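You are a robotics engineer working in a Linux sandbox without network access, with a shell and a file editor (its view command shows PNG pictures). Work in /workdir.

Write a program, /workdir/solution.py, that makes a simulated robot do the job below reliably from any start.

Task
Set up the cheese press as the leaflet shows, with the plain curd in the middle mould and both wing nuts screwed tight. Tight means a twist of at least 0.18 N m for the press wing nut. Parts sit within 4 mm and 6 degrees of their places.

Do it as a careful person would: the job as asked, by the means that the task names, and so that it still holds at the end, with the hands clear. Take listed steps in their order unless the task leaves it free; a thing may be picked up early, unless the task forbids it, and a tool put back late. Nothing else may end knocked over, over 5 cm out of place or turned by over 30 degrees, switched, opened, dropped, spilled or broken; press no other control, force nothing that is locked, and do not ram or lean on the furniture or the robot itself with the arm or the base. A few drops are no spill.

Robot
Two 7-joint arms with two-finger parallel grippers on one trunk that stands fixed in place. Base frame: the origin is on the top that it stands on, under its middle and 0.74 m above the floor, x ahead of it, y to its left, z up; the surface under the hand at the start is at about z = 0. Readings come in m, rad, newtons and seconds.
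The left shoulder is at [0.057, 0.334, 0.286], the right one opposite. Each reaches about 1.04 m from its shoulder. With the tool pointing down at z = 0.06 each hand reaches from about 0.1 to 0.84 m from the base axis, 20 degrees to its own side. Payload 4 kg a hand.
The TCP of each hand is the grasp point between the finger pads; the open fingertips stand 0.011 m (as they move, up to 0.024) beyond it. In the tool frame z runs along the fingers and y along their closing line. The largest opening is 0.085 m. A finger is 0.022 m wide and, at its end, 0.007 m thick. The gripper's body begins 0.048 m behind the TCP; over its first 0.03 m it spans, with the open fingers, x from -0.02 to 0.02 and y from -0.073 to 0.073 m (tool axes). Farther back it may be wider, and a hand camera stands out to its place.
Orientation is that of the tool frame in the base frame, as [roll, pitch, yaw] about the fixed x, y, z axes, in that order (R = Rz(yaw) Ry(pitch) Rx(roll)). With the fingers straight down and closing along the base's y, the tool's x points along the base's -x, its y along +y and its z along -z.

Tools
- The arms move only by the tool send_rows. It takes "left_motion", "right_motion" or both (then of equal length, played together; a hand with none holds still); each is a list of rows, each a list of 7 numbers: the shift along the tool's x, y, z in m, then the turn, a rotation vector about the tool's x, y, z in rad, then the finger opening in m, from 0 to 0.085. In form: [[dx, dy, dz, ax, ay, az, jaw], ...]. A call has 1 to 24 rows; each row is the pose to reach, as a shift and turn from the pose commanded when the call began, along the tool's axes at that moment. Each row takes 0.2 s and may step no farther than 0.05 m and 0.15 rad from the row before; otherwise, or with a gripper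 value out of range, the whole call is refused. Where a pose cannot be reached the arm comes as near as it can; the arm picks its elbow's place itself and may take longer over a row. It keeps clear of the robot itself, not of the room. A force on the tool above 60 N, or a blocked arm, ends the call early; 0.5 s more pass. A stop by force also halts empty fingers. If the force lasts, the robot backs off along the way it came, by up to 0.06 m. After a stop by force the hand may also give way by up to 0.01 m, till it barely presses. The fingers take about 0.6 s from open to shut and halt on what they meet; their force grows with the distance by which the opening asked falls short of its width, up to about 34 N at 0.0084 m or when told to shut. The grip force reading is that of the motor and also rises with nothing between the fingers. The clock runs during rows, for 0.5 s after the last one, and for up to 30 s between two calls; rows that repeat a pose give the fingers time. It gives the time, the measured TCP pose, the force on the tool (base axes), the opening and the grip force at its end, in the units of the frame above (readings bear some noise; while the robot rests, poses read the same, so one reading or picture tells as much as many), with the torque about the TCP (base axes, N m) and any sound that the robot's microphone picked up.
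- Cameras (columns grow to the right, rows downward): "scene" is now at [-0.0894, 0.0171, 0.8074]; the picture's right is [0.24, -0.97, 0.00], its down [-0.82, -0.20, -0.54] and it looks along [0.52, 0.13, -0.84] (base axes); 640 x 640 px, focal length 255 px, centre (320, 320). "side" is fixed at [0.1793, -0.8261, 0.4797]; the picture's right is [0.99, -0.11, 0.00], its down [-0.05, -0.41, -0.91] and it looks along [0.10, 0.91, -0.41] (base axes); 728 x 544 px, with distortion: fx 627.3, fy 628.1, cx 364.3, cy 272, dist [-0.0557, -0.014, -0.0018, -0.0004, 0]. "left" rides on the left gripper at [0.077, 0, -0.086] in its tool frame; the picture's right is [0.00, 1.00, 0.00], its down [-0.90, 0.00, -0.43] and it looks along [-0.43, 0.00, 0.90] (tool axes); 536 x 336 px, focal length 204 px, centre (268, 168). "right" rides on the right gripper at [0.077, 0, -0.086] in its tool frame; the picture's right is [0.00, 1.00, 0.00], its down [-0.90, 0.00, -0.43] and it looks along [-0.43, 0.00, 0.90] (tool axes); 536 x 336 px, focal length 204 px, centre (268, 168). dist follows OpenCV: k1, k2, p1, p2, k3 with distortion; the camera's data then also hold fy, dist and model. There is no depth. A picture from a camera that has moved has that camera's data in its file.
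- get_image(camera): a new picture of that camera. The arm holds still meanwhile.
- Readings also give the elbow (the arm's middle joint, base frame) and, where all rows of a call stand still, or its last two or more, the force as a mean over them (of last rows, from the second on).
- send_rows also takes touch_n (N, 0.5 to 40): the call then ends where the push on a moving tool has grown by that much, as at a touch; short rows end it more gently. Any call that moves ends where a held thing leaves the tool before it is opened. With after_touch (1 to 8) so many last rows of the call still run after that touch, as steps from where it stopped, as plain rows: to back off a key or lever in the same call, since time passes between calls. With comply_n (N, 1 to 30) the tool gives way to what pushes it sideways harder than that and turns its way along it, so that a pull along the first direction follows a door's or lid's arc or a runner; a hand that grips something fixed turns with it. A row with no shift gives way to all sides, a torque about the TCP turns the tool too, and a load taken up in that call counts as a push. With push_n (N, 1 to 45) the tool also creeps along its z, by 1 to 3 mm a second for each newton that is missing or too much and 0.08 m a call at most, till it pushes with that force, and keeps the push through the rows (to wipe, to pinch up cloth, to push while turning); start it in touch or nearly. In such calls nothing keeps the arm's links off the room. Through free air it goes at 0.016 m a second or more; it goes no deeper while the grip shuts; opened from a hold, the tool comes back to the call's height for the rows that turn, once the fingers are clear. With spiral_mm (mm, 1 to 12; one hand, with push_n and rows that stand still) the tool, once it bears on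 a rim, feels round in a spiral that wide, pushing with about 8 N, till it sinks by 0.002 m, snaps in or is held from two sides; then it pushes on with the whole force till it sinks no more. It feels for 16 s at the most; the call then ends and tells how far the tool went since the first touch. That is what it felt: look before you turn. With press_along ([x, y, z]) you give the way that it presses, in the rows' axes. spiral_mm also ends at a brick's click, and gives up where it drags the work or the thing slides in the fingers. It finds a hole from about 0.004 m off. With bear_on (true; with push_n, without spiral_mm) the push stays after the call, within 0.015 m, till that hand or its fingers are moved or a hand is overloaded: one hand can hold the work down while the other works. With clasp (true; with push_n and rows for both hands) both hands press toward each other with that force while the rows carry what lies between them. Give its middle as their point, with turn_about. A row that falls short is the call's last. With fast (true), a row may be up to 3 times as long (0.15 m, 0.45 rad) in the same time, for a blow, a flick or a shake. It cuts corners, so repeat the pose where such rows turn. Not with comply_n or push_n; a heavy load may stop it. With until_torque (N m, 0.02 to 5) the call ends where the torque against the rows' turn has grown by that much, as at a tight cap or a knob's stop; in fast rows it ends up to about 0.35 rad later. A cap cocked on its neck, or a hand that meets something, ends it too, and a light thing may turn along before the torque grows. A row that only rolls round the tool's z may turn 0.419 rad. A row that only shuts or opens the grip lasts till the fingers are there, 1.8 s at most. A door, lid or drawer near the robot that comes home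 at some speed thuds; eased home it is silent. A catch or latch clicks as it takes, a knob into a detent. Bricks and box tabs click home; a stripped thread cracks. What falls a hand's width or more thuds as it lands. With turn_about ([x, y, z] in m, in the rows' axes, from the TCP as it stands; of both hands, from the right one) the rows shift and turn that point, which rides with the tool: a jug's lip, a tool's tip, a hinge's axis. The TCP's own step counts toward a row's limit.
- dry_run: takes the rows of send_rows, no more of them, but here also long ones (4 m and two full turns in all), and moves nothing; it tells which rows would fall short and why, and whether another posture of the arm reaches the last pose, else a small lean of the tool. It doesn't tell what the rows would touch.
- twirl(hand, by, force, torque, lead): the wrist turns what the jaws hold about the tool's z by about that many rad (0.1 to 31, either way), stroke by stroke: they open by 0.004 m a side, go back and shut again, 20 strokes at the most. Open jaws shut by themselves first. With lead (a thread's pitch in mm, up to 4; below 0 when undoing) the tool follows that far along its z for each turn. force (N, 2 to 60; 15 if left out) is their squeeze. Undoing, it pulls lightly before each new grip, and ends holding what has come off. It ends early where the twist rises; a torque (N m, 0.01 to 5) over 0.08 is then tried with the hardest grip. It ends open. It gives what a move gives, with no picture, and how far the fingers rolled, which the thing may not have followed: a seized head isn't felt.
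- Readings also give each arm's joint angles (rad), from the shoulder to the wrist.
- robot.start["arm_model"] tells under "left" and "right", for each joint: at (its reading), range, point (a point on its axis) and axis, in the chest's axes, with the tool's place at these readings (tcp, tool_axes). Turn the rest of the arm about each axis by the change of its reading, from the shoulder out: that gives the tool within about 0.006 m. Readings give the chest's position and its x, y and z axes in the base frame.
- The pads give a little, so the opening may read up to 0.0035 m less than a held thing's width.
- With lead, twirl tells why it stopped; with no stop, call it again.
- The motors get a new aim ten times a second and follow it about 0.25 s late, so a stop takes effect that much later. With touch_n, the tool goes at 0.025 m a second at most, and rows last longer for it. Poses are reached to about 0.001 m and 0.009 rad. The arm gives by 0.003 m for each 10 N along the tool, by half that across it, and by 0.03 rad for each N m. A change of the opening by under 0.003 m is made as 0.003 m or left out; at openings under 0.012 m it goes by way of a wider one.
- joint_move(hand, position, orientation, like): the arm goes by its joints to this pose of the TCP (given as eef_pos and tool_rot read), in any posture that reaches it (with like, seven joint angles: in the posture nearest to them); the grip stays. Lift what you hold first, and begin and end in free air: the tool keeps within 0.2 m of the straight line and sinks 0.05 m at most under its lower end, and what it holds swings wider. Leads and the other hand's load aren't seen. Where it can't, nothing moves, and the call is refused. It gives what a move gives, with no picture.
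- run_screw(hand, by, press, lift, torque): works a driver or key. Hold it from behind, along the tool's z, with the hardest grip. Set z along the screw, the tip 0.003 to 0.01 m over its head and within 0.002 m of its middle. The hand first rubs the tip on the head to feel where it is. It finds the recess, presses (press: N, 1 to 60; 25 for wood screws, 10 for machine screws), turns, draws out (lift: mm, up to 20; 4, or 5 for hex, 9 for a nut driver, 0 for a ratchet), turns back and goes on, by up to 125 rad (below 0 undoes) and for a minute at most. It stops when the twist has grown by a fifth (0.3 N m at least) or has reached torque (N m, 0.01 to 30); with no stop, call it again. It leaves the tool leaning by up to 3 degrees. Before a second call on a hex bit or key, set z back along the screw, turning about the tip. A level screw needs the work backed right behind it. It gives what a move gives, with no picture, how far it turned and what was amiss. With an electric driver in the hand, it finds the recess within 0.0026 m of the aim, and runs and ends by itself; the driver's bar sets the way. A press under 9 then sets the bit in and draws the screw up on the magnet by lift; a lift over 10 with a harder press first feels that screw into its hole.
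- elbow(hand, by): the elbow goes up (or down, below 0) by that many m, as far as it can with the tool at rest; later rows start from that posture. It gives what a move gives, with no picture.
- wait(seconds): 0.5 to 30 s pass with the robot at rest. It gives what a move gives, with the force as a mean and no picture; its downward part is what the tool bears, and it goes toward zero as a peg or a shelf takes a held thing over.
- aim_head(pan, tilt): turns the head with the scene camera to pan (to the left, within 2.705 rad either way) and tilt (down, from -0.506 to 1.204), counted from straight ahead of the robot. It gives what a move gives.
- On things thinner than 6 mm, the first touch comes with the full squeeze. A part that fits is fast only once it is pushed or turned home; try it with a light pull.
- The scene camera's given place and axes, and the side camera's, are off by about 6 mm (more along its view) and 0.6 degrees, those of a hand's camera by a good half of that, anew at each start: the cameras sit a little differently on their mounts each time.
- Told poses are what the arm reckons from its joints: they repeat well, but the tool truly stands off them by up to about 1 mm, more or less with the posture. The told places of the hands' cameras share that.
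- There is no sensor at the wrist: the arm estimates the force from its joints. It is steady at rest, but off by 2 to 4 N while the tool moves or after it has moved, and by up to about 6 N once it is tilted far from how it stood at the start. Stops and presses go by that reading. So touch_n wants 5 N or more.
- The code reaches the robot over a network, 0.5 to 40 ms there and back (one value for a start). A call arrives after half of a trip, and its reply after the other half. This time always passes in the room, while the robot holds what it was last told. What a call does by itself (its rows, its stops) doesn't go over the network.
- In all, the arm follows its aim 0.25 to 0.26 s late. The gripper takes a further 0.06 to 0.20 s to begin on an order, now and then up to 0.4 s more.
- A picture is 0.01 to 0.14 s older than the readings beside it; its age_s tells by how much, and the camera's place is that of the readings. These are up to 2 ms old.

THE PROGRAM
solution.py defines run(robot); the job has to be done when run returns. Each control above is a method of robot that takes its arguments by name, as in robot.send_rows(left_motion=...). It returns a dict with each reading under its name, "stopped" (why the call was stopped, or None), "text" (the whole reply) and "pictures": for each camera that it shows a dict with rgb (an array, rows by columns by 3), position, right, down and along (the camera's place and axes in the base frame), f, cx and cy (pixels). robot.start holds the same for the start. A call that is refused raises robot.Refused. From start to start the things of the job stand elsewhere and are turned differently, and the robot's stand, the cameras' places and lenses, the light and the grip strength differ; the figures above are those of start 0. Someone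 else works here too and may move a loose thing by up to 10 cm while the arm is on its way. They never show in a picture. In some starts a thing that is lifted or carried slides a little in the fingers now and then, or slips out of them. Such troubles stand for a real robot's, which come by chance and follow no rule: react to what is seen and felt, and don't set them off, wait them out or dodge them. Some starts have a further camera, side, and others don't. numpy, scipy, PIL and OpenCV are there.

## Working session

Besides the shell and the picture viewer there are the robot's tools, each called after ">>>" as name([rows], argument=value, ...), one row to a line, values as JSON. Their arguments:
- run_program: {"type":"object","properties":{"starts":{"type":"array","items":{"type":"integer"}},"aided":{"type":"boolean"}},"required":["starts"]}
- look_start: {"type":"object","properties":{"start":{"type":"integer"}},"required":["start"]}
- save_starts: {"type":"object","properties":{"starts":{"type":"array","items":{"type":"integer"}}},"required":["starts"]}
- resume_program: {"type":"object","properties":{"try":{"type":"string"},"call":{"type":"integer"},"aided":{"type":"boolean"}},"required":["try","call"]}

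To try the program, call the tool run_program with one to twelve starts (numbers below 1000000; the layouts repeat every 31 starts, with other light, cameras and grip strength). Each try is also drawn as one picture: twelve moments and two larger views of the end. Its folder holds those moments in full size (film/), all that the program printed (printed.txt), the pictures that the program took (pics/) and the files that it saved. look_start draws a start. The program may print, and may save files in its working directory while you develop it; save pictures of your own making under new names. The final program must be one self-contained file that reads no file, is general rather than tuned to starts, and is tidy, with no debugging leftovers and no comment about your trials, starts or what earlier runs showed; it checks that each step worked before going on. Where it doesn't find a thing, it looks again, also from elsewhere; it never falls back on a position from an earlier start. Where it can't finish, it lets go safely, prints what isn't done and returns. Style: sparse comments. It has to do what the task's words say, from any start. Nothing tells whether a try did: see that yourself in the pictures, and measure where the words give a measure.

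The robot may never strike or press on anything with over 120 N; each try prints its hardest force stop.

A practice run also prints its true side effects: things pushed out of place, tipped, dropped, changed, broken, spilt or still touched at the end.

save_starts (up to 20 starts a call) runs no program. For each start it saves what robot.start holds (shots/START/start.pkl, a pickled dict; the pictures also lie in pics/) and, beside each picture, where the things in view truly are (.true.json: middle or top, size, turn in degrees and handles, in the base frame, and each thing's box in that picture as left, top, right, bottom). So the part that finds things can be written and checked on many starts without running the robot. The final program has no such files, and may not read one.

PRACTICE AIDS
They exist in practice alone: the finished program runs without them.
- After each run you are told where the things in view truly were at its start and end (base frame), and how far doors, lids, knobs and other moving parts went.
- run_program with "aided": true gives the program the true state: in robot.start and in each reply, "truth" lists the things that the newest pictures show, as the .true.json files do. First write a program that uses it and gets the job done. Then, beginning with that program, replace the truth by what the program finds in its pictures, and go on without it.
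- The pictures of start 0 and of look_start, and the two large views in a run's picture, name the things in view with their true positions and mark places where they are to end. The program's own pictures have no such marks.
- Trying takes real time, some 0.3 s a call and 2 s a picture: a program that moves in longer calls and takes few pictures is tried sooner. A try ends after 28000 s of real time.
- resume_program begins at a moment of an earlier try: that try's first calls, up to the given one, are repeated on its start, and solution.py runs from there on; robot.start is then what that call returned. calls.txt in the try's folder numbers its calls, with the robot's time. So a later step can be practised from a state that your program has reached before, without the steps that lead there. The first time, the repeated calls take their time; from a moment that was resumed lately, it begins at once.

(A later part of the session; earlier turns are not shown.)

>>> run_program(starts=[3044,3050,3053,3055])

```text
start 3044: the program ran to its end; ended at 519 s after 331 calls; force stops 0; side effects: none; picture: runs/054_start3044/film.png
truly, at the start (base frame, m): cheese press foot middle [0.38, 0.0, 0.088], turned -90.0 degrees; whey pan middle [0.495, 0.275, 0.014], turned -90.0 degrees; draining plate middle [0.405, 0.29, 0.016], turned -90.0 degrees; cheese mould middle [0.501, -0.181, 0.03], turned 34.0 degrees; chilli curd middle [0.428, -0.279, 0.021], turned 85.0 degrees; cheese follower middle [0.335, -0.21, 0.024], turned -90.0 degrees; cheese mould middle [0.495, -0.295, 0.03], turned -90.0 degrees; plain curd middle [0.424, -0.412, 0.021], turned 60.0 degrees; cheese follower middle [0.348, -0.29, 0.024], turned 35.0 degrees; cheese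 mould middle [0.493, -0.446, 0.026], turned -92.0 degrees; herb curd middle [0.415, -0.21, 0.021], turned -90.0 degrees; cheese follower middle [0.307, -0.424, 0.024], turned 78.0 degrees; wooden press bar middle [0.312, 0.27, 0.025], turned -90.0 degrees; red press bar middle [0.252, 0.27, 0.022], turned -90.0 degrees; brass press washer middle [0.255, -0.196, 0.017], turned -90.0 degrees; press spring middle [0.239, 0.082, 0.02], turned -62.0 degrees
truly, at the end (base frame, m): cheese press foot middle [0.38, 0.0, 0.088], turned -90.0 degrees; whey pan middle [0.38, 0.0, 0.038], turned -90.0 degrees; draining plate middle [0.38, 0.001, 0.044], turned -90.0 degrees; cheese mould middle [0.501, -0.181, 0.03], turned 34.0 degrees; chilli curd middle [0.428, -0.279, 0.021], turned 85.0 degrees; cheese follower middle [0.335, -0.21, 0.024], turned -90.0 degrees; cheese mould middle [0.495, -0.295, 0.03], turned -90.0 degrees; plain curd middle [0.424, -0.412, 0.021], turned 60.0 degrees; cheese follower middle [0.348, -0.29, 0.024], turned 35.0 degrees; cheese mould middle [0.493, -0.446, 0.026], turned -92.0 degrees; herb curd middle [0.415, -0.21, 0.021], turned -90.0 degrees; cheese follower middle [0.307, -0.424, 0.024], turned 78.0 degrees; wooden press bar middle [0.312, 0.27, 0.025], turned -90.0 degrees; red press bar middle [0.252, 0.27, 0.022], turned -90.0 degrees; press spring middle [0.123, -0.029, 0.012], turned -152.0 degrees; brass press washer middle [0.255, -0.196, 0.017], turned -90.0 degrees

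start 3050: the program ran to its end; ended at 325 s after 202 calls; force stops 0; side effects: none; picture: runs/054_start3050/film.png
truly, at the start (base frame, m): cheese press foot middle [0.33, 0.0, 0.088], turned -90.0 degrees; whey pan middle [0.445, 0.275, 0.014], turned -90.0 degrees; draining plate middle [0.355, 0.29, 0.016], turned -90.0 degrees; cheese mould middle [0.445, -0.21, 0.03], turned -90.0 degrees; chilli curd middle [0.365, -0.295, 0.021], turned -90.0 degrees; cheese follower middle [0.31, -0.197, 0.024], turned 176.0 degrees; cheese mould middle [0.464, -0.302, 0.03], turned -103.0 degrees; plain curd middle [0.365, -0.38, 0.021], turned -90.0 degrees; cheese follower middle [0.003, -0.098, 0.016], turned 118.0 degrees; cheese mould middle [0.452, -0.403, 0.03], turned -62.0 degrees; herb curd middle [0.375, -0.194, 0.021], turned -119.0 degrees; cheese follower middle [0.294, -0.333, 0.024], turned -52.0 degrees; wooden press bar middle [0.262, 0.27, 0.025], turned -90.0 degrees; red press bar middle [0.202, 0.27, 0.022], turned -90.0 degrees; press spring middle [0.196, 0.021, 0.02], turned -85.0 degrees; brass press washer middle [0.205, -0.196, 0.017], turned -90.0 degrees
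truly, at the end (base frame, m): cheese press foot middle [0.33, 0.0, 0.088], turned -90.0 degrees; whey pan middle [0.33, 0.0, 0.038], turned -90.0 degrees; draining plate middle [0.33, 0.001, 0.044], turned -90.0 degrees; cheese mould middle [0.445, -0.21, 0.03], turned -90.0 degrees; chilli curd middle [0.365, -0.295, 0.021], turned -90.0 degrees; cheese follower middle [0.31, -0.197, 0.024], turned 176.0 degrees; cheese mould middle [0.464, -0.302, 0.03], turned -103.0 degrees; plain curd middle [0.365, -0.38, 0.021], turned -90.0 degrees; cheese follower middle [0.003, -0.098, 0.016], turned 118.0 degrees; cheese mould middle [0.452, -0.403, 0.03], turned -62.0 degrees; herb curd middle [0.375, -0.194, 0.021], turned -119.0 degrees; cheese follower middle [0.294, -0.333, 0.024], turned -52.0 degrees; wooden press bar middle [0.262, 0.27, 0.025], turned -90.0 degrees; red press bar middle [0.202, 0.27, 0.022], turned -90.0 degrees; press spring middle [0.196, 0.021, 0.02], turned -85.0 degrees; brass press washer middle [0.205, -0.196, 0.017], turned -90.0 degrees

start 3053: the program ran to its end; ended at 1399 s after 945 calls; force stops 0; side effects: none; picture: runs/054_start3053/film.png
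truly, at the start (base frame, m): cheese press foot middle [0.38, 0.05, 0.088], turned -90.0 degrees; whey pan middle [0.495, 0.325, 0.014], turned -90.0 degrees; draining plate middle [0.405, 0.34, 0.016], turned -90.0 degrees; cheese mould middle [0.495, -0.16, 0.03], turned -90.0 degrees; chilli curd middle [0.407, -0.233, 0.021], turned 44.0 degrees; cheese follower middle [0.335, -0.16, 0.024], turned -90.0 degrees; cheese mould middle [0.495, -0.245, 0.03], turned -90.0 degrees; plain curd middle [0.401, -0.309, 0.021], turned -121.0 degrees; cheese follower middle [0.171, -0.125, 0.016], turned 99.0 degrees; cheese mould middle [0.476, -0.319, 0.03], turned 70.0 degrees; herb curd middle [0.477, 0.015, 0.021], turned 73.0 degrees; cheese follower middle [0.334, -0.233, 0.024], turned 136.0 degrees; wooden press bar middle [0.302, 0.375, 0.023], turned 92.0 degrees; red press bar middle [0.252, 0.32, 0.022], turned -90.0 degrees; press spring middle [0.202, 0.088, 0.012], turned 30.0 degrees; brass press washer middle [0.255, -0.146, 0.017], turned -90.0 degrees
truly, at the end (base frame, m): cheese press foot middle [0.38, 0.05, 0.088], turned -90.0 degrees; whey pan middle [0.381, 0.05, 0.038], turned -90.0 degrees; draining plate middle [0.384, 0.052, 0.051], turned -90.0 degrees; cheese mould middle [0.495, -0.16, 0.03], turned -90.0 degrees; chilli curd middle [0.407, -0.233, 0.021], turned 44.0 degrees; cheese follower middle [0.335, -0.16, 0.024], turned -90.0 degrees; cheese mould middle [0.495, -0.245, 0.03], turned -90.0 degrees; plain curd middle [0.401, -0.309, 0.021], turned -121.0 degrees; cheese follower middle [0.171, -0.125, 0.016], turned 99.0 degrees; cheese mould middle [0.476, -0.319, 0.03], turned 70.0 degrees; herb curd middle [0.477,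 0.015, 0.021], turned 73.0 degrees; cheese follower middle [0.334, -0.233, 0.024], turned 136.0 degrees; wooden press bar middle [0.302, 0.374, 0.023], turned 92.0 degrees; red press bar middle [0.252, 0.32, 0.022], turned -90.0 degrees; press spring middle [0.202, 0.088, 0.012], turned 30.0 degrees; brass press washer middle [0.255, -0.146, 0.017], turned -90.0 degrees
CAPPED

start 3055: the program ran to its end; ended at 339 s after 219 calls; force stops 0; side effects: none; picture: runs/054_start3055/film.png
truly, at the start (base frame, m): cheese press foot middle [0.38, 0.1, 0.088], turned -90.0 degrees; whey pan middle [0.495, 0.375, 0.014], turned -90.0 degrees; draining plate middle [0.405, 0.39, 0.016], turned -90.0 degrees; cheese mould middle [0.495, -0.11, 0.03], turned -90.0 degrees; chilli curd middle [0.427, -0.205, 0.021], turned -70.0 degrees; cheese follower middle [0.335, -0.11, 0.024], turned -90.0 degrees; cheese mould middle [0.495, -0.195, 0.03], turned -90.0 degrees; plain curd middle [0.424, -0.307, 0.021], turned 113.0 degrees; cheese follower middle [0.157, -0.041, 0.016], turned -38.0 degrees; cheese mould middle [0.504, -0.346, 0.026], turned 161.0 degrees; herb curd middle [0.474, 0.05, 0.021], turned 8.0 degrees; cheese follower middle [0.346, -0.315, 0.024], turned -34.0 degrees; wooden press bar middle [0.312, 0.37, 0.025], turned -90.0 degrees; red press bar middle [0.252, 0.37, 0.022], turned -90.0 degrees; press spring middle [0.242, 0.146, 0.02], turned -146.0 degrees; brass press washer middle [0.255, -0.096, 0.017], turned -90.0 degrees
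truly, at the end (base frame, m): cheese press foot middle [0.38, 0.1, 0.088], turned -90.0 degrees; whey pan middle [0.381, 0.1, 0.038], turned -90.0 degrees; draining plate middle [0.381, 0.101, 0.044], turned -90.0 degrees; cheese mould middle [0.495, -0.11, 0.03], turned -90.0 degrees; chilli curd middle [0.427, -0.205, 0.021], turned -70.0 degrees; cheese follower middle [0.335, -0.11, 0.024], turned -90.0 degrees; cheese mould middle [0.495, -0.195, 0.03], turned -90.0 degrees; plain curd middle [0.424, -0.307, 0.021], turned 113.0 degrees; cheese follower middle [0.157, -0.041, 0.016], turned -38.0 degrees; cheese mould middle [0.504, -0.346, 0.026], turned 161.0 degrees; herb curd middle [0.474, 0.05, 0.021], turned 8.0 degrees; cheese follower middle [0.346, -0.315, 0.024], turned -34.0 degrees; wooden press bar middle [0.312, 0.37, 0.025], turned -90.0 degrees; red press bar middle [0.252, 0.37, 0.022], turned -90.0 degrees; press spring middle [0.242, 0.146, 0.02], turned -146.0 degrees; brass press washer middle [0.255, -0.096, 0.017], turned -90.0 degrees
```

```bash
cd /workdir; for s in 3044 3050 3055; do echo "== $s"; grep -v "steady\|settle\|in hand\|coarse" runs/054_start$s/log.txt | cut -c1-150 | sed -n '5,200p' | grep "###\|turn over\|stood\|leaned\|face\|UPTURNED\|TROUBLE\|retraced\|stop\|==\|placed\|SOUND\|shift\|short"; done
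```

```text
== 3044
  42 ######## forced flip
  51   UPTURNED
  52   dry left hand would fall short: row 6, 7, 8, 9, 10, 15, 16, 17, 18 (row 6: joint 4 at its end (1 is at the shoulder); short by 0.004 m and 0.12
  53   dry left hand would fall short: row 6, 7, 8, 9, 10, 15, 16, 17 (row 6: joint 4 at its end (1 is at the shoulder); short by 0.004 m and 0.122 ra
  54   dry left hand would fall short: row 6, 7, 8, 9, 10, 15, 16, 17 (row 6: joint 4 at its end (1 is at the shoulder); short by 0.004 m and 0.122 ra
  55   dry left hand would fall short: row 6, 7, 8, 9, 10 (row 6: joint 4 at its end (1 is at the shoulder); short by 0.004 m and 0.122 rad; another p
  55   turn over cost 43.1 ('left', array([0.49, 0.42, 0.03]), array([0.5 , 0.28, 0.01]), '80')
  55   shift cost inf None
  62   UPTURNED
  62   shift cost inf None
  70    stop stopped in row 1 (left hand): the held thing left the tool; the commanded pose is now the measured one [-0.3 -0.3 -1.4] [ 0.   -0.19 -0.0
  71 ######## end of forced flip
  78   face 0.70/0.78
  85   face 0.82/0.87
 103   TROUBLE the whey pan has slid in the fingers [(0.062, 30.5), (0.0853, 0.1)]
 116   dry left hand would fall short: row 5, 6, 7, 8, 9, 10, 11, 12 (row 5: joint 6, 7 at its end (1 is at the shoulder); short by 0.023 m and 1.728 
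 124   face 0.81/0.87
 133    stop stopped in row 4 (left hand): the held thing left the tool; the commanded pose is now the measured one [-0.4 -0.6  0.3] [ 0.17 -0.08 -0.1
 137   TROUBLE stopped in row 4 (left hand): the held thing left the tool; the commanded pose is now the measured one [(0.0532, 0.0), (0.0853, 0.1)]
 158   dry left hand would fall short: row 5, 6, 7 (row 5: joint 6, 7 at its end (1 is at the shoulder); short by 0.026 m and 1.641 rad; another postu
 159   dry left hand would fall short: row 5, 6, 7 (row 5: joint 6, 7 at its end (1 is at the shoulder); short by 0.022 m and 1.431 rad; another postu
 160   dry left hand would fall short: row 6, 7 (row 6: joint 6, 7 at its end (1 is at the shoulder); short by 0.02 m and 1.292 rad; another posture o
 161   dry left hand would fall short: row 6, 7, 8 (row 6: joint 6, 7 at its end (1 is at the shoulder); short by 0.014 m and 1.117 rad; another postu
 162   dry left hand would fall short: row 6, 7 (row 6: joint 6, 7 at its end (1 is at the shoulder); short by 0.024 m and 1.571 rad; another posture 
 163   dry left hand would fall short: row 5, 6, 7, 8 (row 5: joint 6, 7 at its end (1 is at the shoulder); short by 0.02 m and 1.553 rad; another pos
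 164   dry left hand would fall short: row 5, 6 (row 5: joint 6, 7 at its end (1 is at the shoulder); short by 0.035 m and 1.798 rad; another posture 
 172   retraced [('whey pan', array([492.76, 318.16,  13.34]), 1, 92, 0.83), ('whey pan', array([492.74, 318.18,  13.31]), 0, 92, 0.83)]
 179   face 0.83/0.87
 195   TROUBLE the whey pan has slid in the fingers [(0.062, 30.4), (0.0853, 0.1)]
 218   face 0.81/0.89
 253   placed [-0.36  0.54  0.01] yaw 0.20 tilt 0.7 judge 0.75
 253   face 0.80/0.83
 253 == draining plate [0. 0. 4.]
 253 ######## forced flip
 261   UPTURNED
 261 ######## end of forced flip
 261   TROUBLE the draining plate is no longer there [(0.0853, 0.0), (0.0853, 0.1)]
 300   face 0.91/0.78
 331   placed [ 0.16  0.64 -0.55] yaw -0.02 tilt 2.4 judge 0.66
 331   face 0.87/0.73
 331 == mould [66.  0. 12.]
== 3050
  42 ######## forced flip
  51   UPTURNED
  52   dry left hand would fall short: row 7, 8 (row 7: joint 6, 7 at its end (1 is at the shoulder); short by 0.003 m and 0.576 rad; another posture 
  53   dry left hand would fall short: row 7, 8 (row 7: joint 6, 7 at its end (1 is at the shoulder); short by 0.003 m and 0.576 rad; another posture 
  53   turn over cost 43.3 ('left', array([0.44, 0.13, 0.04]), array([0.45, 0.28, 0.01]), '75')
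  53   shift cost inf None
  60   UPTURNED
  60   shift cost inf None
  67    stop stopped in row 1 (left hand): the held thing left the tool; the commanded pose is now the measured one [ 0.1 -0.2  2.1] [-0.18 -0.1  -0.0
  69 ######## end of forced flip
  76   face 0.73/0.76
  83   face 0.81/0.85
 121   placed [ 0.29 -0.84  1.  ] yaw -0.09 tilt 0.5 judge 0.64
 121   face 0.69/0.72
 121 == draining plate [0. 0. 4.]
 121 ######## forced flip
 129   UPTURNED
 129 ######## end of forced flip
 129   TROUBLE the draining plate is no longer there [(0.0853, 0.1), (0.0853, 0.0)]
 168   face 0.90/0.76
 202   placed [ 0.3  -0.34 -0.29] yaw -0.06 tilt 2.1 judge 0.64
 202   face 0.85/0.71
 202 == mould [66.  0. 12.]
== 3055
  41 ######## forced flip
  50   UPTURNED
  51   dry left hand would fall short: row 5, 6, 7 (row 5: joint 6, 7 at its end (1 is at the shoulder); short by 0.018 m and 0.593 rad; another postu
  52   dry left hand would fall short: row 5, 6, 7 (row 5: joint 6, 7 at its end (1 is at the shoulder); short by 0.018 m and 0.593 rad; another postu
  53   dry left hand would fall short: row 5, 6, 7 (row 5: joint 6, 7 at its end (1 is at the shoulder); short by 0.018 m and 0.593 rad; another postu
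  54   dry left hand would fall short: row 8, 9 (row 8: joint 6, 7 at its end (1 is at the shoulder); short by 0.004 m and 0.576 rad; another posture 
  55   dry left hand would fall short: row 8, 9, 10 (row 8: joint 6, 7 at its end (1 is at the shoulder); short by 0.003 m and 0.663 rad; another post
  56   dry left hand would fall short: row 8, 9, 10 (row 8: joint 6, 7 at its end (1 is at the shoulder); short by 0.002 m and 0.838 rad; another post
  57   dry left hand would fall short: row 5, 6, 7 (row 5: joint 6, 7 at its end (1 is at the shoulder); short by 0.018 m and 0.593 rad; another postu
  58   dry left hand would fall short: row 5, 6, 7 (row 5: joint 6, 7 at its end (1 is at the shoulder); short by 0.018 m and 0.593 rad; another postu
  59   turn over cost 16.4 ('left', array([0.49, 0.52, 0.04]), array([0.5 , 0.38, 0.01]), '65')
  68    stop stopped in row 1 (left hand): the held thing left the tool; the commanded pose is now the measured one [0.4 0.7 2.4] [-0.34 -0.1  -0.02]
  70 ######## end of forced flip
  70   TROUBLE the fingers missed the whey pan [(0.0444, 0.1), (0.0852, 0.0)]
  88   face 0.82/0.77
  95   face 0.82/0.90
 132   placed [ 0.14 -0.94  0.33] yaw -0.15 tilt 1.5 judge 0.74
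 132   face 0.76/0.80
 132 == draining plate [0. 0. 4.]
 132 ######## forced flip
 140   UPTURNED
 140 ######## end of forced flip
 140   TROUBLE the draining plate is no longer there [(0.0852, 0.1), (0.0852, 0.0)]
 179   face 0.92/0.81
 219   placed [ 0.62 -0.03  1.11] yaw 0.00 tilt 3.1 judge 0.69
 219   face 0.87/0.76
 219 == mould [66.  0. 12.]
```

```bash
cd /workdir; grep -v "steady\|settle\|in hand\|coarse" runs/054_start3053/log.txt | cut -c1-150 | sed -n '5,400p' | grep "###\|turn over\|stood\|leaned\|face\|UPTURNED\|TROUBLE\|retraced\|stop\|==\|placed\|SOUND\|shift\|short\|slid" | head -90
```

```text
  42 ######## forced flip
  51   UPTURNED
  52   dry left hand would fall short: row 8, 9, 10, 11 (row 8: joint 6, 7 at its end (1 is at the shoulder); short by 0.005 m and 1.588 rad; another 
  53   dry left hand would fall short: row 7, 8 (row 7: joint 6, 7 at its end (1 is at the shoulder); short by 0.004 m and 0.785 rad; another posture 
  54   dry left hand would fall short: row 8, 9, 10 (row 8: joint 6, 7 at its end (1 is at the shoulder); short by 0.009 m and 1.484 rad; another post
  55   dry left hand would fall short: row 7, 8 (row 7: joint 6, 7 at its end (1 is at the shoulder); short by 0.004 m and 0.785 rad; another posture 
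  56   dry left hand would fall short: row 7, 8 (row 7: joint 6, 7 at its end (1 is at the shoulder); short by 0.004 m and 0.785 rad; another posture 
  57   dry left hand would fall short: row 8, 9, 10 (row 8: joint 6, 7 at its end (1 is at the shoulder); short by 0.011 m and 1.414 rad; another post
  58   turn over cost 16.3 ('left', array([0.49, 0.47, 0.03]), array([0.5 , 0.33, 0.01]), '55')
  74   stood [ 0.31 -0.09  0.81] [1.9 0.4 2. ]
  75   leaned [-0.52  0.06 -0.6 ] [ 3.3  1.1 -2.1]
  79 ######## end of forced flip
  93   retraced [('whey pan', array([501.45, 344.23,  15.73]), 1, -87, 0.68), ('whey pan', array([501.84, 343.93,  13.95]), 1, 93, 0.69)]
 100   face 0.77/0.79
 115   TROUBLE the whey pan has slid in the fingers [(0.0621, 35.7), (0.0853, 0.0)]
 127   dry left hand would fall short: row 5, 6, 7, 8, 9, 10, 11, 12 (row 5: joint 6, 7 at its end (1 is at the shoulder); short by 0.022 m and 1.763 
 128   dry left hand would fall short: row 5, 6, 7, 8, 9, 10, 11, 12 (row 5: joint 6, 7 at its end (1 is at the shoulder); short by 0.021 m and 1.728 
 130   dry right hand would fall short: row 5, 7 (row 5: joint 4 at its end (1 is at the shoulder); short by 0.013 m and 0.0 rad; another posture of t
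 137   face 0.78/0.78
 152   TROUBLE the whey pan has slid in the fingers [(0.0621, 33.9), (0.0853, 0.0)]
 164   dry left hand would fall short: row 5, 6, 7, 8, 9, 10, 11, 12 (row 5: joint 6, 7 at its end (1 is at the shoulder); short by 0.022 m and 1.78 r
 165   dry left hand would fall short: row 5, 6, 7, 8, 9, 10, 11, 12 (row 5: joint 6, 7 at its end (1 is at the shoulder); short by 0.021 m and 1.728 
 167   dry right hand would fall short: row 5, 7 (row 5: joint 4 at its end (1 is at the shoulder); short by 0.014 m and 0.0 rad; another posture of t
 167   shift cost inf None
 175   face 0.72/0.70
 175   shift cost inf None
 176   slide left cost 2.5 lean 0 jaw 4 [503.81 345.8   42.93] [-0.06 25.    0.  ]
 180   slid True [ 0.39 -0.    0.47] [ 1.5 23.6  0. ] [ 0.9 -1.3  6.3] w 0.0
 183    stop stopped in row 1 (left hand): the held thing left the tool; the commanded pose is now the measured one [1.2 1.7 0. ] [-0.09  0.1   0.14]
 191   face 0.82/0.77
 226   placed [ 0.78 -0.33 -1.28] yaw -0.02 tilt 1.3 judge 0.57
 226   face 0.66/0.72
 226 == draining plate [0. 0. 4.]
 226 ######## forced flip
 233   UPTURNED
 233 ######## end of forced flip
 233   TROUBLE the draining plate is no longer there [(0.0853, 0.0), (0.0853, 0.0)]
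 271   face 0.91/0.79
 344   TROUBLE the draining plate does not go in [(0.0529, 36.0), (0.0853, 0.0)]
 359   dry left hand would fall short: row 5, 6, 7, 8, 9, 10, 11, 12 (row 5: joint 6, 7 at its end (1 is at the shoulder); short by 0.02 m and 1.588 r
 360   dry left hand would fall short: row 5, 6, 7, 8, 9, 10, 11, 12 (row 5: joint 6, 7 at its end (1 is at the shoulder); short by 0.018 m and 1.571 
 361   dry left hand would fall short: row 5, 6, 7, 8, 9, 10, 11, 12 (row 5: joint 6, 7 at its end (1 is at the shoulder); short by 0.018 m and 1.536 
 369   face 0.93/0.82
 433   TROUBLE the draining plate does not go in [(0.0529, 32.1), (0.0853, 0.0)]
 448   dry left hand would fall short: row 5, 6, 7, 8, 9, 10, 11, 12 (row 5: joint 6, 7 at its end (1 is at the shoulder); short by 0.02 m and 1.588 r
 449   dry left hand would fall short: row 5, 6, 7, 8, 9, 10, 11, 12 (row 5: joint 6, 7 at its end (1 is at the shoulder); short by 0.018 m and 1.571 
 450   dry left hand would fall short: row 5, 6, 7, 8, 9, 10, 11, 12 (row 5: joint 6, 7 at its end (1 is at the shoulder); short by 0.018 m and 1.536 
 452   dry right hand would fall short: row 5, 7 (row 5: joint 4 at its end (1 is at the shoulder); short by 0.013 m and 0.0 rad; another posture of t
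 460   face 0.94/0.85
 550   placed [0.26 1.13 7.01] yaw -0.03 tilt 3.4 judge 0.75
 550   face 0.93/0.82
 550   TROUBLE the draining plate does not sit right [(0.0853, 0.0), (0.0853, 0.0)]
 574   retraced [('draining plate', array([382.3 ,  51.57,  50.39]), 1, 90, 0.74)]
 581   face 0.91/0.76
 657   TROUBLE the draining plate does not go in [(0.0529, 40.3), (0.0853, 0.1)]
 678   face 0.93/0.83
 745   placed [0.55 1.26 6.57] yaw 0.08 tilt 2.5 judge 0.77
 745   face 0.93/0.84
 745   TROUBLE the draining plate does not sit right [(0.0853, 0.1), (0.0853, 0.1)]
 764   retraced [('draining plate', array([383.27,  51.41,  50.84]), 2, 91, 0.74)]
 774   face 0.93/0.84
 808   placed [-0.07  0.33  5.85] yaw 0.08 tilt 1.5 judge 0.74
 808   face 0.93/0.82
 808   TROUBLE the draining plate does not sit right [(0.0853, 0.1), (0.0853, 0.0)]
 827   retraced [('draining plate', array([382.64,  50.23,  50.35]), 1, 90, 0.73)]
 837   face 0.94/0.83
 926   placed [1.68 0.69 7.8 ] yaw 0.21 tilt 1.3 judge 0.76
 926   face 0.93/0.84
 926   TROUBLE the draining plate does not sit right [(0.0853, 0.0), (0.0853, 0.0)]
 945   retraced [('draining plate', array([384.03,  51.81,  50.51]), 1, 91, 0.75)]
```

```bash
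cd /workdir; grep -v "steady\|settle\|coarse\|dry" runs/054_start3044/log.txt | cut -c1-170 | sed -n '5,60p'; echo; grep -v "steady\|settle\|coarse\|dry" runs/054_start3055/log.txt | cut -c1-170 | sed -n '5,22p'
```

```text
  42 ######## forced flip
  51   seen whey pan 0.71 moved [-0.11  0.11 -0.19] z 7.2 tilt 1.6
  51   UPTURNED
  51   there 0.54 support 0.71
  55   turn over cost 43.1 ('left', array([0.49, 0.42, 0.03]), array([0.5 , 0.28, 0.01]), '80')
  55   shift cost inf None
  62   seen whey pan 0.71 moved [-1.07 -0.16 -1.59] z 7.6 tilt 1.8
  62   UPTURNED
  62   there 0.51 support 0.68
  62   shift cost inf None
  63   slide left cost 3.7 lean 0 jaw 4 [495.6  275.09  44.63] [ 0.04 45.    0.  ]
  67   slid True [ 0.6  -0.29 -8.53] [ 1.2 46.  -0.2] [-1.   0.2  9.6] w 0.0
  70    stop stopped in row 1 (left hand): the held thing left the tool; the commanded pose is now the measured one [-0.3 -0.3 -1.4] [ 0.   -0.19 -0.05]
  71 ######## end of forced flip
  78   seen whey pan 0.77 moved [-2.85 -2.92 -2.  ] z 7.3 tilt 1.3
  78   face 0.70/0.78
  78   there 0.64 support 0.75
  79   plan left cost 8.1 lean 15 [0.49 0.3  0.03] [0.77 1.89 0.55 1.58]
  85   seen whey pan 0.84 moved [ 0.34 -0.22 -0.3 ] z 7.3 tilt 1.5
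  85   face 0.82/0.87
  85   there 0.80 support 0.87
  90   there 0.79 support 0.86
  92   grip 62.0 [ 0.   -0.19  0.17] F 30.9 jaw 53.0
  97   in hand 0.75 0.77 [-0.64  0.44  1.93  0.44] [-2.17  0.36  5.54  3.11] w 62.0
 100   in hand 0.78 0.79 [-0.71  0.52  2.34  0.81] [-0.99  0.34  2.15  1.19] w 62.0
 103   in hand 0.81 0.81 [-0.76  0.58  2.63  0.95] [-0.84  0.48  2.71  1.06] w 62.0
 103   TROUBLE the whey pan has slid in the fingers [(0.062, 30.5), (0.0853, 0.1)]
 109   set down [0.49 0.32 0.01]
 115   foot 0.78 0.78 [-0.39 -0.12  0.  ] -0.07
 117   plan left cost 27.7 lean 15 [0.49 0.3  0.03] [0.78 1.89 0.54 1.58]
 124   seen whey pan 0.84 moved [0.09 0.54 2.49] z 6.8 tilt 1.2
 124   face 0.81/0.87
 124   there 0.81 support 0.88
 129   there 0.80 support 0.87
 131   grip 62.0 [ 0.38  0.02 -0.02] F 30.4 jaw 53.0
 133    stop stopped in row 4 (left hand): the held thing left the tool; the commanded pose is now the measured one [-0.4 -0.6  0.3] [ 0.17 -0.08 -0.12]
 137   TROUBLE stopped in row 4 (left hand): the held thing left the tool; the commanded pose is now the measured one [(0.0532, 0.0), (0.0853, 0.1)]
 157   foot 0.80 0.80 [-0.43 -0.02  0.  ] -0.04
 172   retraced [('whey pan', array([492.76, 318.16,  13.34]), 1, 92, 0.83), ('whey pan', array([492.74, 318.18,  13.31]), 0, 92, 0.83)]
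 173   plan left cost 11.1 lean 15 [0.49 0.34 0.03] [ 0.77  1.89  0.79 -2.49]
 179   seen whey pan 0.81 moved [ 0.03  0.17 -1.41] z 6.4 tilt 0.3
 179   face 0.83/0.87
 179   there 0.75 support 0.88
 184   there 0.66 support 0.84
 186   grip 62.0 [ 0.07  0.39 -0.31] F 30.6 jaw 53.0
 192   in hand 0.77 0.77 [-0.64  0.37  1.81  0.8 ] [-3.18  0.18  4.02  4.36] w 62.0
 195   in hand 0.76 0.76 [-0.68  0.44  2.29  1.02] [-3.27  0.35  4.94  4.72] w 62.0
 195   TROUBLE the whey pan has slid in the fingers [(0.062, 30.4), (0.0853, 0.1)]
 202   set down [0.49 0.32 0.01]
 209   foot 0.79 0.80 [-0.29 -0.16  0.  ] -0.14
 211   plan right cost 18.2 lean 25 [0.49 0.33 0.03] [1.23 0.76 0.84 0.76]
 218   seen whey pan 0.87 moved [-0.12  1.15  0.37] z 5.2 tilt 0.4
 218   face 0.81/0.89
 218   there 0.85 support 0.93
 223   there 0.81 support 0.90
 225   grip 62.0 [ 0.58 -0.45  0.02] F 30.7 jaw 53.0

  41 ######## forced flip
  50   seen whey pan 0.83 moved [0.27 0.21 0.66] z 7.3 tilt 1.3
  50   UPTURNED
  50   there 0.63 support 0.71
  59   turn over cost 16.4 ('left', array([0.49, 0.52, 0.04]), array([0.5 , 0.38, 0.01]), '65')
  66   there 0.63 support 0.68
  68    stop stopped in row 1 (left hand): the held thing left the tool; the commanded pose is now the measured one [0.4 0.7 2.4] [-0.34 -0.1  -0.02]
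  69   grip 21.1 [-0.22  0.49  0.99] F 0.0 jaw 21.0
  70 ######## end of forced flip
  70   TROUBLE the fingers missed the whey pan [(0.0444, 0.1), (0.0852, 0.0)]
  88   seen whey pan 0.74 moved [-0.05 -1.84 -6.36] z 2.3 tilt 1.1
  88   face 0.82/0.77
  88   there 0.73 support 0.83
  89   plan left cost 9.0 lean 15 [0.5  0.35 0.03] [0.79 1.84 0.62 1.74]
  95   seen whey pan 0.93 moved [ 0.31  0.24 -0.79] z 6.7 tilt 0.7
  95   face 0.82/0.90
  95   there 0.85 support 0.90
 100   there 0.79 support 0.87
```

```bash
cd /workdir; cat dev/show.py | head -50; RAW=1 ./py dev/show.py 054_start3053 'raised|leaned|see whey' 
```

```text
# show.py start[,start] pattern [r k cols]
from dev.lib import *
import re
r,k,cols=(list(map(int,sys.argv[3:]))+[50,3,5][len(sys.argv[3:]):])
ims=[]
for st in sys.argv[1].split(','):
    d,S=snaps(st)
    for s in S:
        if re.search(sys.argv[2],'%s %d'%(s['name'],s['call'])):
            v,items=load_snap(d,s); sh,p=items[-1]
            ims.append(overlay(v,items if not os.environ.get('RAW') else [],p(sh.middle) if r else None,r,k,'%s %s %d'%(st[-5:],s['name'],s['call'])))
print(len(ims)); save(grid(ims[:40],cols))
12
```

```bash
cd /workdir; RAW=1 ./py dev/show.py 054_start3053 'raised|leaned|see whey pan (51|100|137)' 0 1 3; cp pics/a.png pics/b.png; grep -n "in hand\|grip \|slid in" runs/051_start3044/log.txt | head -12 | cut -c1-150
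```

```text
8
9:  58   grip 62.0 [0.17 0.03 0.28] F 30.1 jaw 53.0
10:  63   in hand 0.75 0.76 [-0.45  0.31  1.43  0.78] [-1.92  0.37  5.33  3.4 ] w 62.0
11:  66   in hand 0.79 0.79 [-0.46  0.45  2.13  1.06] [-3.32  0.32  4.88  4.41] w 62.0
12:  66   TROUBLE the whey pan has slid in the fingers [(0.062, 30.9), (0.0853, 0.2)]
19:  93   grip 62.0 [0.02 0.33 0.35] F 30.9 jaw 53.0
20:  98   in hand 0.86 0.85 [-0.34 -0.02  1.47  0.29] [-2.19  0.26  2.33  1.97] w 62.0
21: 101   in hand 0.85 0.83 [-0.45 -0.01  1.53  0.41] [-1.   -0.01  1.4   0.15] w 62.0
22: 104   in hand 0.86 0.86 [-0.4  -0.01  1.61  0.37] [-1.21  0.07  1.57  0.44] w 62.0
33: 138   grip 52.7 [ 0.32  0.19 -0.17] F 32.6 jaw 43.5
34: 144   in hand 0.75 0.74 [ 0.26  0.18  0.44 -0.14] [0.23 0.19 0.58 0.02] w 52.7
35: 147   in hand 0.73 0.73 [ 0.36  0.18  0.47 -0.31] [ 0.46  0.15  0.53 -0.45] w 52.7
36: 151   in hand 0.74 0.74 [ 0.31  0.19  0.52 -0.19] [0.2  0.17 0.65 0.13] w 52.7
```

View /workdir/pics/b.png

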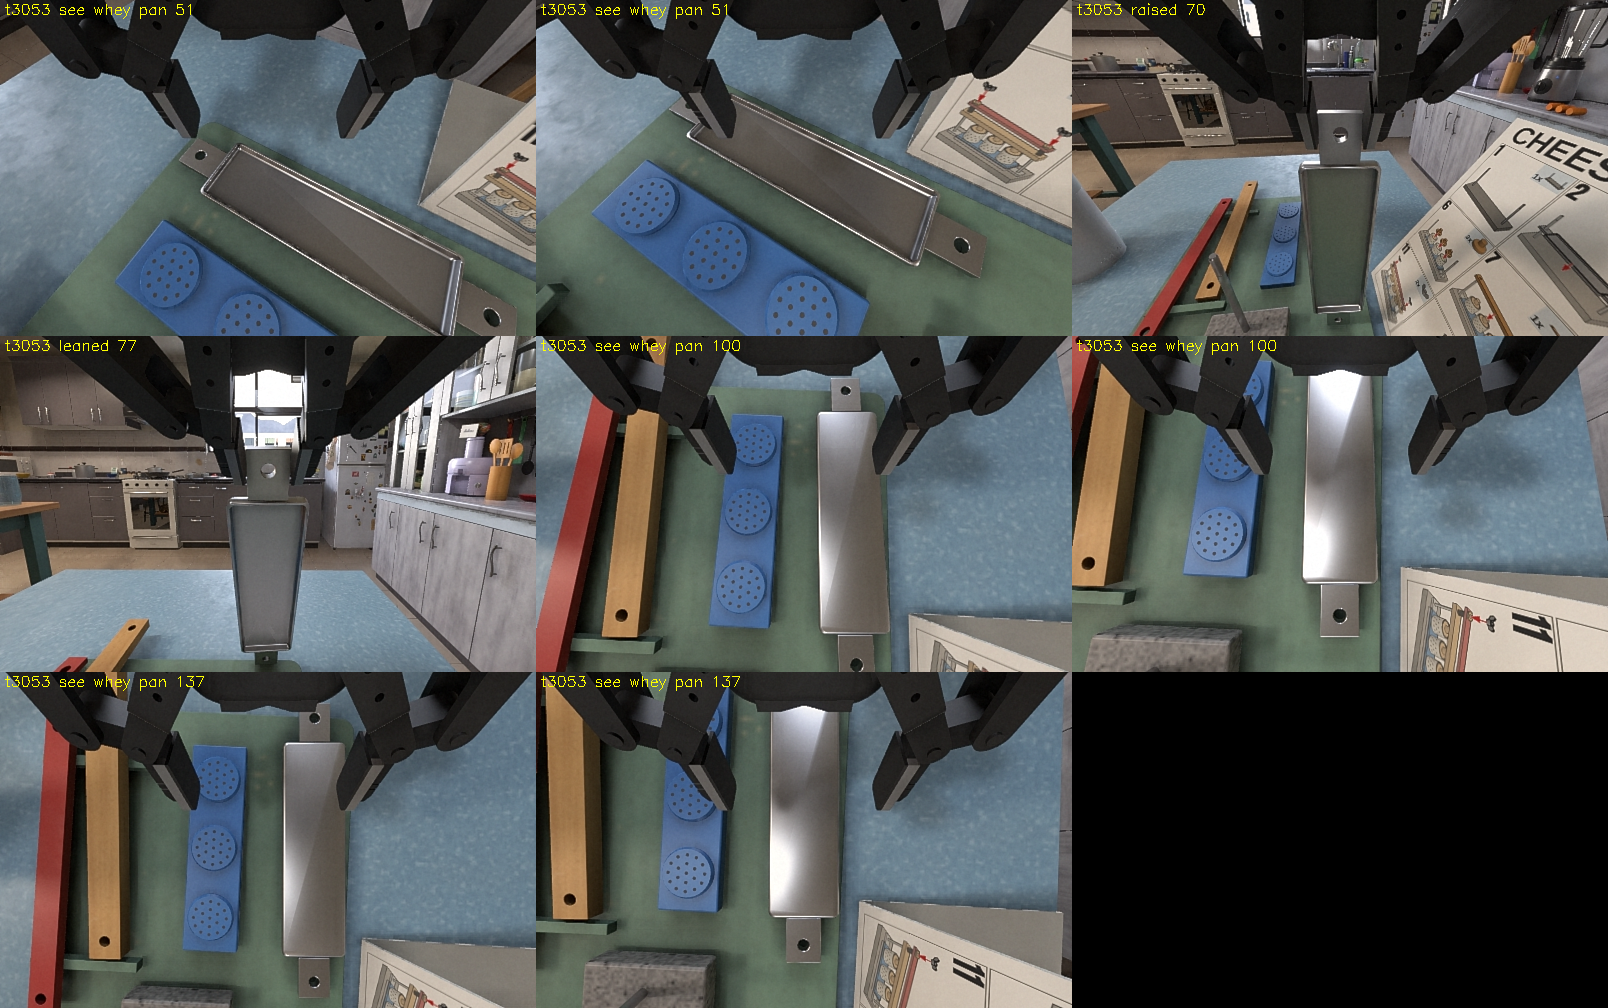

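```bash
cd /workdir; cat dev/p2_vision.py; cat /tmp/w/t_face.py; sed -n 1,50p dev/p3_parts.py
```

```text
# ---------------------------------------------------------------- pictures

OPPONENT = np.array([[0.33, 0.34, 0.33], [1.3, -1.3, 0], [0, -1.3, 1.3]], np.float32)
BINS = 8


class View:
    """One picture of a hand's camera, with the pose of its tool."""

    def __init__(self, picture, tool, jaw, mount, white=(0, 0, 0)):
        self.picture, self.rgb, self.tool, self.jaw = picture, np.array(picture['rgb'], np.float32), tool, jaw
        self.f, self.centre = picture['f'], np.array([picture['cx'], picture['cy']])
        self.image, self.responses = cv2.GaussianBlur(self.rgb @ OPPONENT.T, (0, 0), 0.6), {}
        self.set_mount(mount)
        self.set_white(white)

    def set_white(self, white):
        """Tint: log red/green, log blue/green and log brightness, less those of white. Glitter: fine grey contrast."""
        logs, self.white = np.log(cv2.GaussianBlur(self.rgb, (0, 0), 0.7) + 2), np.array(white, np.float32)
        self.tint = np.stack([logs[..., 0] - logs[..., 1], logs[..., 2] - logs[..., 1], logs.mean(2)], 2) - self.white
        light, grey = self.tint[..., 2], np.exp(-np.sum((self.tint[..., :2] - STEEL[:2]) ** 2, 2) / 0.06)
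        self.glitter = (np.abs(light - cv2.GaussianBlur(light, (0, 0), 2.5)).clip(0, 0.5) * 3 * grey).astype(np.float32)

    def set_mount(self, mount):
        self.pose = self.tool * mount
        self.free = np.zeros(self.rgb.shape[:2], np.uint8)
        self.free[3:-3, 3:-3] = 1
        for points in gripper_outline(self.jaw):
            hull = cv2.convexHull(self.pixels(mount.inv(points)).round().astype(np.int32))
            cv2.fillConvexPoly(self.free, hull, 0)

    def in_hand(self):
        """The same picture, placed in the tool's frame."""
        view = copy.copy(self)
        view.pose, view.tool = self.tool.inv * self.pose, Pose()
        return view

    def pixels(self, local):
        return (local[..., :2] / np.maximum(local[..., 2:], 5 * MM) * self.f + self.centre).clip(-4000, 4000)

    def project(self, points):
        return self.pixels(self.pose.inv(points))

    def cells(self, uv):
        height, width = self.free.shape
        return np.rint(uv[..., 1]).astype(int).clip(0, height - 1), np.rint(uv[..., 0]).astype(int).clip(0, width - 1)

    def sees(self, points):
        return self.free[self.cells(self.project(points))] > 0

    def silhouette(self, shape, pose, grow):
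        mask = np.zeros_like(self.free)
        for solid in shape.solids:
            cv2.fillConvexPoly(mask, cv2.convexHull(self.project(pose(solid.corners)).round().astype(np.int32)), 1)
        return cv2.dilate(mask, np.ones((2 * grow + 1,) * 2)) > 0

    def apart_from(self, things):
        """The same picture without the glitter that these things account for."""
        view = copy.copy(self)
        for thing in things:
            view.glitter = view.glitter * ~self.silhouette(thing.shape, thing.pose, 2)
        return view

    def response(self, spread):
        """How strong an edge each pixel has for each direction of the normal."""
        if spread not in self.responses:
            gx, gy = (cv2.Sobel(self.image, cv2.CV_32F, *d, scale=0.125) for d in ((1, 0), (0, 1)))
            a, b = (cv2.GaussianBlur(m.sum(2), (0, 0), 0.6) for m in (gx * gx - gy * gy, 2 * gx * gy))
            size = np.hypot(a, b) + 1e-6
            strength, maps = size / (size + 12), []
            for angle in np.arange(BINS) * 2 * np.pi / BINS:
                m = strength * ((a * np.float32(np.cos(angle)) + b * np.float32(np.sin(angle))) / size).clip(0) ** 2
                if spread:
                    m = cv2.GaussianBlur(cv2.dilate(m, np.ones((2 * spread + 1,) * 2)), (0, 0), 0.7 * spread)
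                maps.append((255 * m).astype(np.uint8))
            self.responses[spread] = np.stack(maps)
        return self.responses[spread]

    def edges(self, shape, pose, screens=(), masked=True):
        """Points (shape frame), pixels, normals and weights of the edges in sight; pose is in the camera's frame."""
        points, tangents, weights = shape.edges(pose.inv.p)
        local = pose(points)
        uv = self.pixels(local)
        seen = (self.free[self.cells(uv)] > 0) if masked else np.all((uv > 3) & (uv < 2 * self.centre - 4), 1)
        for other, where in screens:
            seen &= ~other.hides((where.inv * self.pose)(local), where.inv(self.pose.p))
        along = self.pixels(pose(points + tangents * shape.gap)) - uv
        length = np.linalg.norm(along, axis=1) + 1e-9
        normals = np.stack([-along[:, 1], along[:, 0]], 1) / length[:, None]
        return points[seen], uv[seen], normals[seen], (weights * length.clip(0, 3) / 3)[seen]

    def nearest_edge(self, uv, normals, reach):
        """Offset along each normal to the most telling edge within reach, and how far it can be trusted."""
        steps = np.arange(-reach - 1, reach + 1.01, 0.25)
        grid = (uv[:, None] + steps[:, None] * normals[:, None]).astype(np.float32)
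        profile = cv2.remap(self.image, grid[..., 0], grid[..., 1], cv2.INTER_CUBIC, borderMode=cv2.BORDER_REPLICATE)
        slope, steps = np.linalg.norm(profile[:, 4:] - profile[:, :-4], axis=2), steps[3:-3]
        a, b, c = slope[:, :-2], slope[:, 1:-1], slope[:, 2:]
        merit = ((b >= a) & (b > c)) * b ** 0.7 * np.exp(-(steps / reach) ** 2)
        best = np.arange(len(uv)), merit.argmax(1)
        a, b, c = a[best], b[best], c[best]
        offset = steps[best[1]] + 0.125 * (a - c) / np.minimum(a - 2 * b + c, -1e-6)
        found = merit[best] > 0
        return np.where(found, offset, 0), found * b * b / (b * b + 40)


def solve(sights, sigma, reaches):
    """Finds the parameters x ~ N(0, sigma) for which the edges of sights(x) lie on those in the pictures."""
    sigma = np.array(sigma, float)
    x = np.zeros(len(sigma))
    for reach in reaches:
        nudged = [sights(x + 1e-5 * e) for e in np.eye(len(x))]
        rows = [np.zeros((0, len(x) + 2))]
        for k, (view, shape, pose, screens, masked) in enumerate(sights(x)):
            points, uv, normals, weights = view.edges(shape, pose, screens, masked)
            if len(points):
                offset, trust = view.nearest_edge(uv, normals, reach)
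                slopes = [np.sum((view.pixels(s[k][2](points)) - uv) * normals, 1) / 1e-5 for s in nudged]
                rows.append(np.column_stack(slopes + [offset, weights * trust]))
        rows = np.vstack(rows)
        J, offset, step = rows[:, :-2], rows[:, -2], np.zeros(len(x))
        for scale in (0.6, 0.4, 0.3):
            w = 3 * rows[:, -1] / (1 + ((offset - J @ step) / (scale * reach)) ** 2)
            step = np.linalg.solve(J.T @ (J * w[:, None]) + np.diag(sigma ** -2), J.T @ (w * offset) - x / sigma ** 2)
        x += step
    return x


def nudge(pose, x, about, axes=np.eye(3)):
    return pose.turned(axes @ x[3:6], pose(about)) + axes @ x[:3]


def fit(shape, pose, views, shift, twist, reaches=(3, 2, 1.5, 1.25), screens=(), axes=np.eye(3), about=None):
    """Refines a pose; shift (mm) and twist (degrees) say how far it may be off along and about the axes."""
    about = shape.middle if about is None else about

    def sights(x):
        moved = nudge(pose, x, about, axes)
        return [(v, shape, v.pose.inv * moved, screens, True) for v in views]
    sigma = np.r_[np.broadcast_to(shift, 3) * MM, np.broadcast_to(twist, 3) * DEG]
    return nudge(pose, solve(sights, sigma, reaches), about, axes)


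def scores(shape, pose, views, shifts, spread, screens=(), masked=True, most=90):
    """The share of the shape's edges that the pictures bear out, for each shift of the pose."""
    total, weight = np.zeros(len(shifts)), 0.0
    for view in views:
        local = view.pose.inv * pose
        points, _, normals, weights = view.edges(shape, local, screens, masked)
        every = len(points) // most + 1
        bins = np.rint(np.arctan2(normals[::every, 1], normals[::every, 0]) * BINS / np.pi).astype(int) % BINS
        cells = view.cells(view.pixels(local(points[::every]) + (shifts @ view.pose.R)[:, None]))
        total += view.response(spread)[(bins,) + cells] @ weights[::every] * every / 255
        weight += weights[::every].sum() * every
    return total / (weight + 3)


def support(shape, pose, views, screens=()):
    return scores(shape, pose, views, np.zeros((1, 3)), 0, screens, most=400)[0]


def lattice(reach, step, axes=(X, Y)):
    ticks = np.arange(-reach, reach + 1e-9, step) * MM
    return np.array(list(itertools.product(ticks, repeat=len(axes)))) @ np.array(axes)


def search(shape, poses, views, shifts, spread=1, screens=(), masked=True):
    """Each pose at its best shift, with its score, the best first."""
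    found = []
    for pose in poses:
        s = scores(shape, pose, views, shifts, spread, screens, masked)
        found.append((s.max(), pose + shifts[s.argmax()]))
    return sorted(found, key=lambda f: -f[0])
from dev.lib import *
import sys
name=sys.argv[1]; kind=[k for k in KINDS if name in k.name][0]
for d in sorted(glob.glob('/workdir/runs/'+sys.argv[2])):
    if not os.path.exists(d+'/snaps.pkl'): continue
    try: _,S=snaps(os.path.basename(d))
    except Exception: continue
    G={}
    for s in S:
        if s['name'] in('see '+kind.name,'placed '+kind.name): G.setdefault((s['name'][:3],s['call']),[]).append(s)
    out=[]
    for key,ss in G.items():
        try: L=[load_snap(d,s) for s in ss]
        except Exception: continue
        views=[l[0] for l in L]; pose=L[0][1][-1][1]
        top=kind.shape.solids[0].corners[:,2].max()
        other=fit(kind.shape,pose*Pose(top*Z,turn(np.pi*X)),views,1,0.5,(2,1.5,1.25))
        a,b=(support(kind.shape,p,views) for p in (pose,other))
        out.append('%s%d %.2f/%.2f=%.2f'%(key[0][0],key[1],b,a,b/a))
    print(os.path.basename(d)[:3],d[-4:],' '.join(out))


# ---------------------------------------------------------------- the parts

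ROD_X, ROD_TOP, THREAD_END, FOOT_TOP, BOSS_X = 128, 160.5, 134.5, 24, 66
BOARD_TOP, FALLEN = 0.008, 40 * DEG


def rod_holes(r, height):
    return [Cylinder(r, -1, height, s * ROD_X, weights=(0, 0, 2)) for s in (1, -1)]


def rod_end(side):
    return [Cylinder(4, ROD_TOP - 22, ROD_TOP - 0.7, side * ROD_X, weights=(0, 1, 1)),
            Cylinder(3.4, ROD_TOP - 0.7, ROD_TOP, side * ROD_X, weights=(0, 0, 2))]


def bar(width, height):
    return Shape([slab(290, width, 0, height, (0.3, 0.3, 1))], rod_holes(5.15, height))


def ring(outer, inner, height, weights, gap):
    return Shape([Cylinder(outer, 0, height, weights=weights)], [Cylinder(inner, -1, height, weights=(0, 0, 1))], gap)


def wing(side):
    outline = (6.5, 1), (17.2, 6.2), (18.6, 14.6), (16.1, 17.7), (11.6, 16.7), (6.5, 9.7)
    return Prism([(side * x, -1.75, z) for x, z in outline], (0, 3.5, 0), (1, 0.5, 1))


class Kind:
    """A sort of part; falls are the tilts and spins (degrees) in which it can lie when it doesn't stand."""

    def __init__(self, name, count, shape, tint, falls=()):
        self.name, self.count, self.shape, self.tint, self.falls = name, count, shape, np.array(tint), falls
        self.height, self.long = shape.size[2], shape.size[0] > 0.1
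        self.round = abs(shape.size[0] - shape.size[1]) < MM
        self.two_way = falls == ON_SIDE or name.endswith('bar')

    def looks(self, pose):
        """The shape to match with pictures: a spring that lies shows its coils rather than its outline."""
        return COILS if self is SPRING and pose.tilt > FALLEN else self.shape


STEEL = (0.18, 0.16, 0.3)
ON_SIDE = [(90, 0)]
CURD = Shape([Cylinder(21, 2.5, 24.4, weights=(0.5, 1, 1)), Cylinder(2, 0, 26, weights=(0, 0, 0))])
FOOT = Kind('foot', 1, Shape([slab(298.6, 98.6, 0, FOOT_TOP - 0.7, (0.3, 0.3, 1))]
                             + [Cylinder(4, FOOT_TOP, ROD_TOP, s * ROD_X, weights=(0.5, 0.3, 1)) for s in (1, -1)]),
            (0.21, 0.10, 0.1))
```

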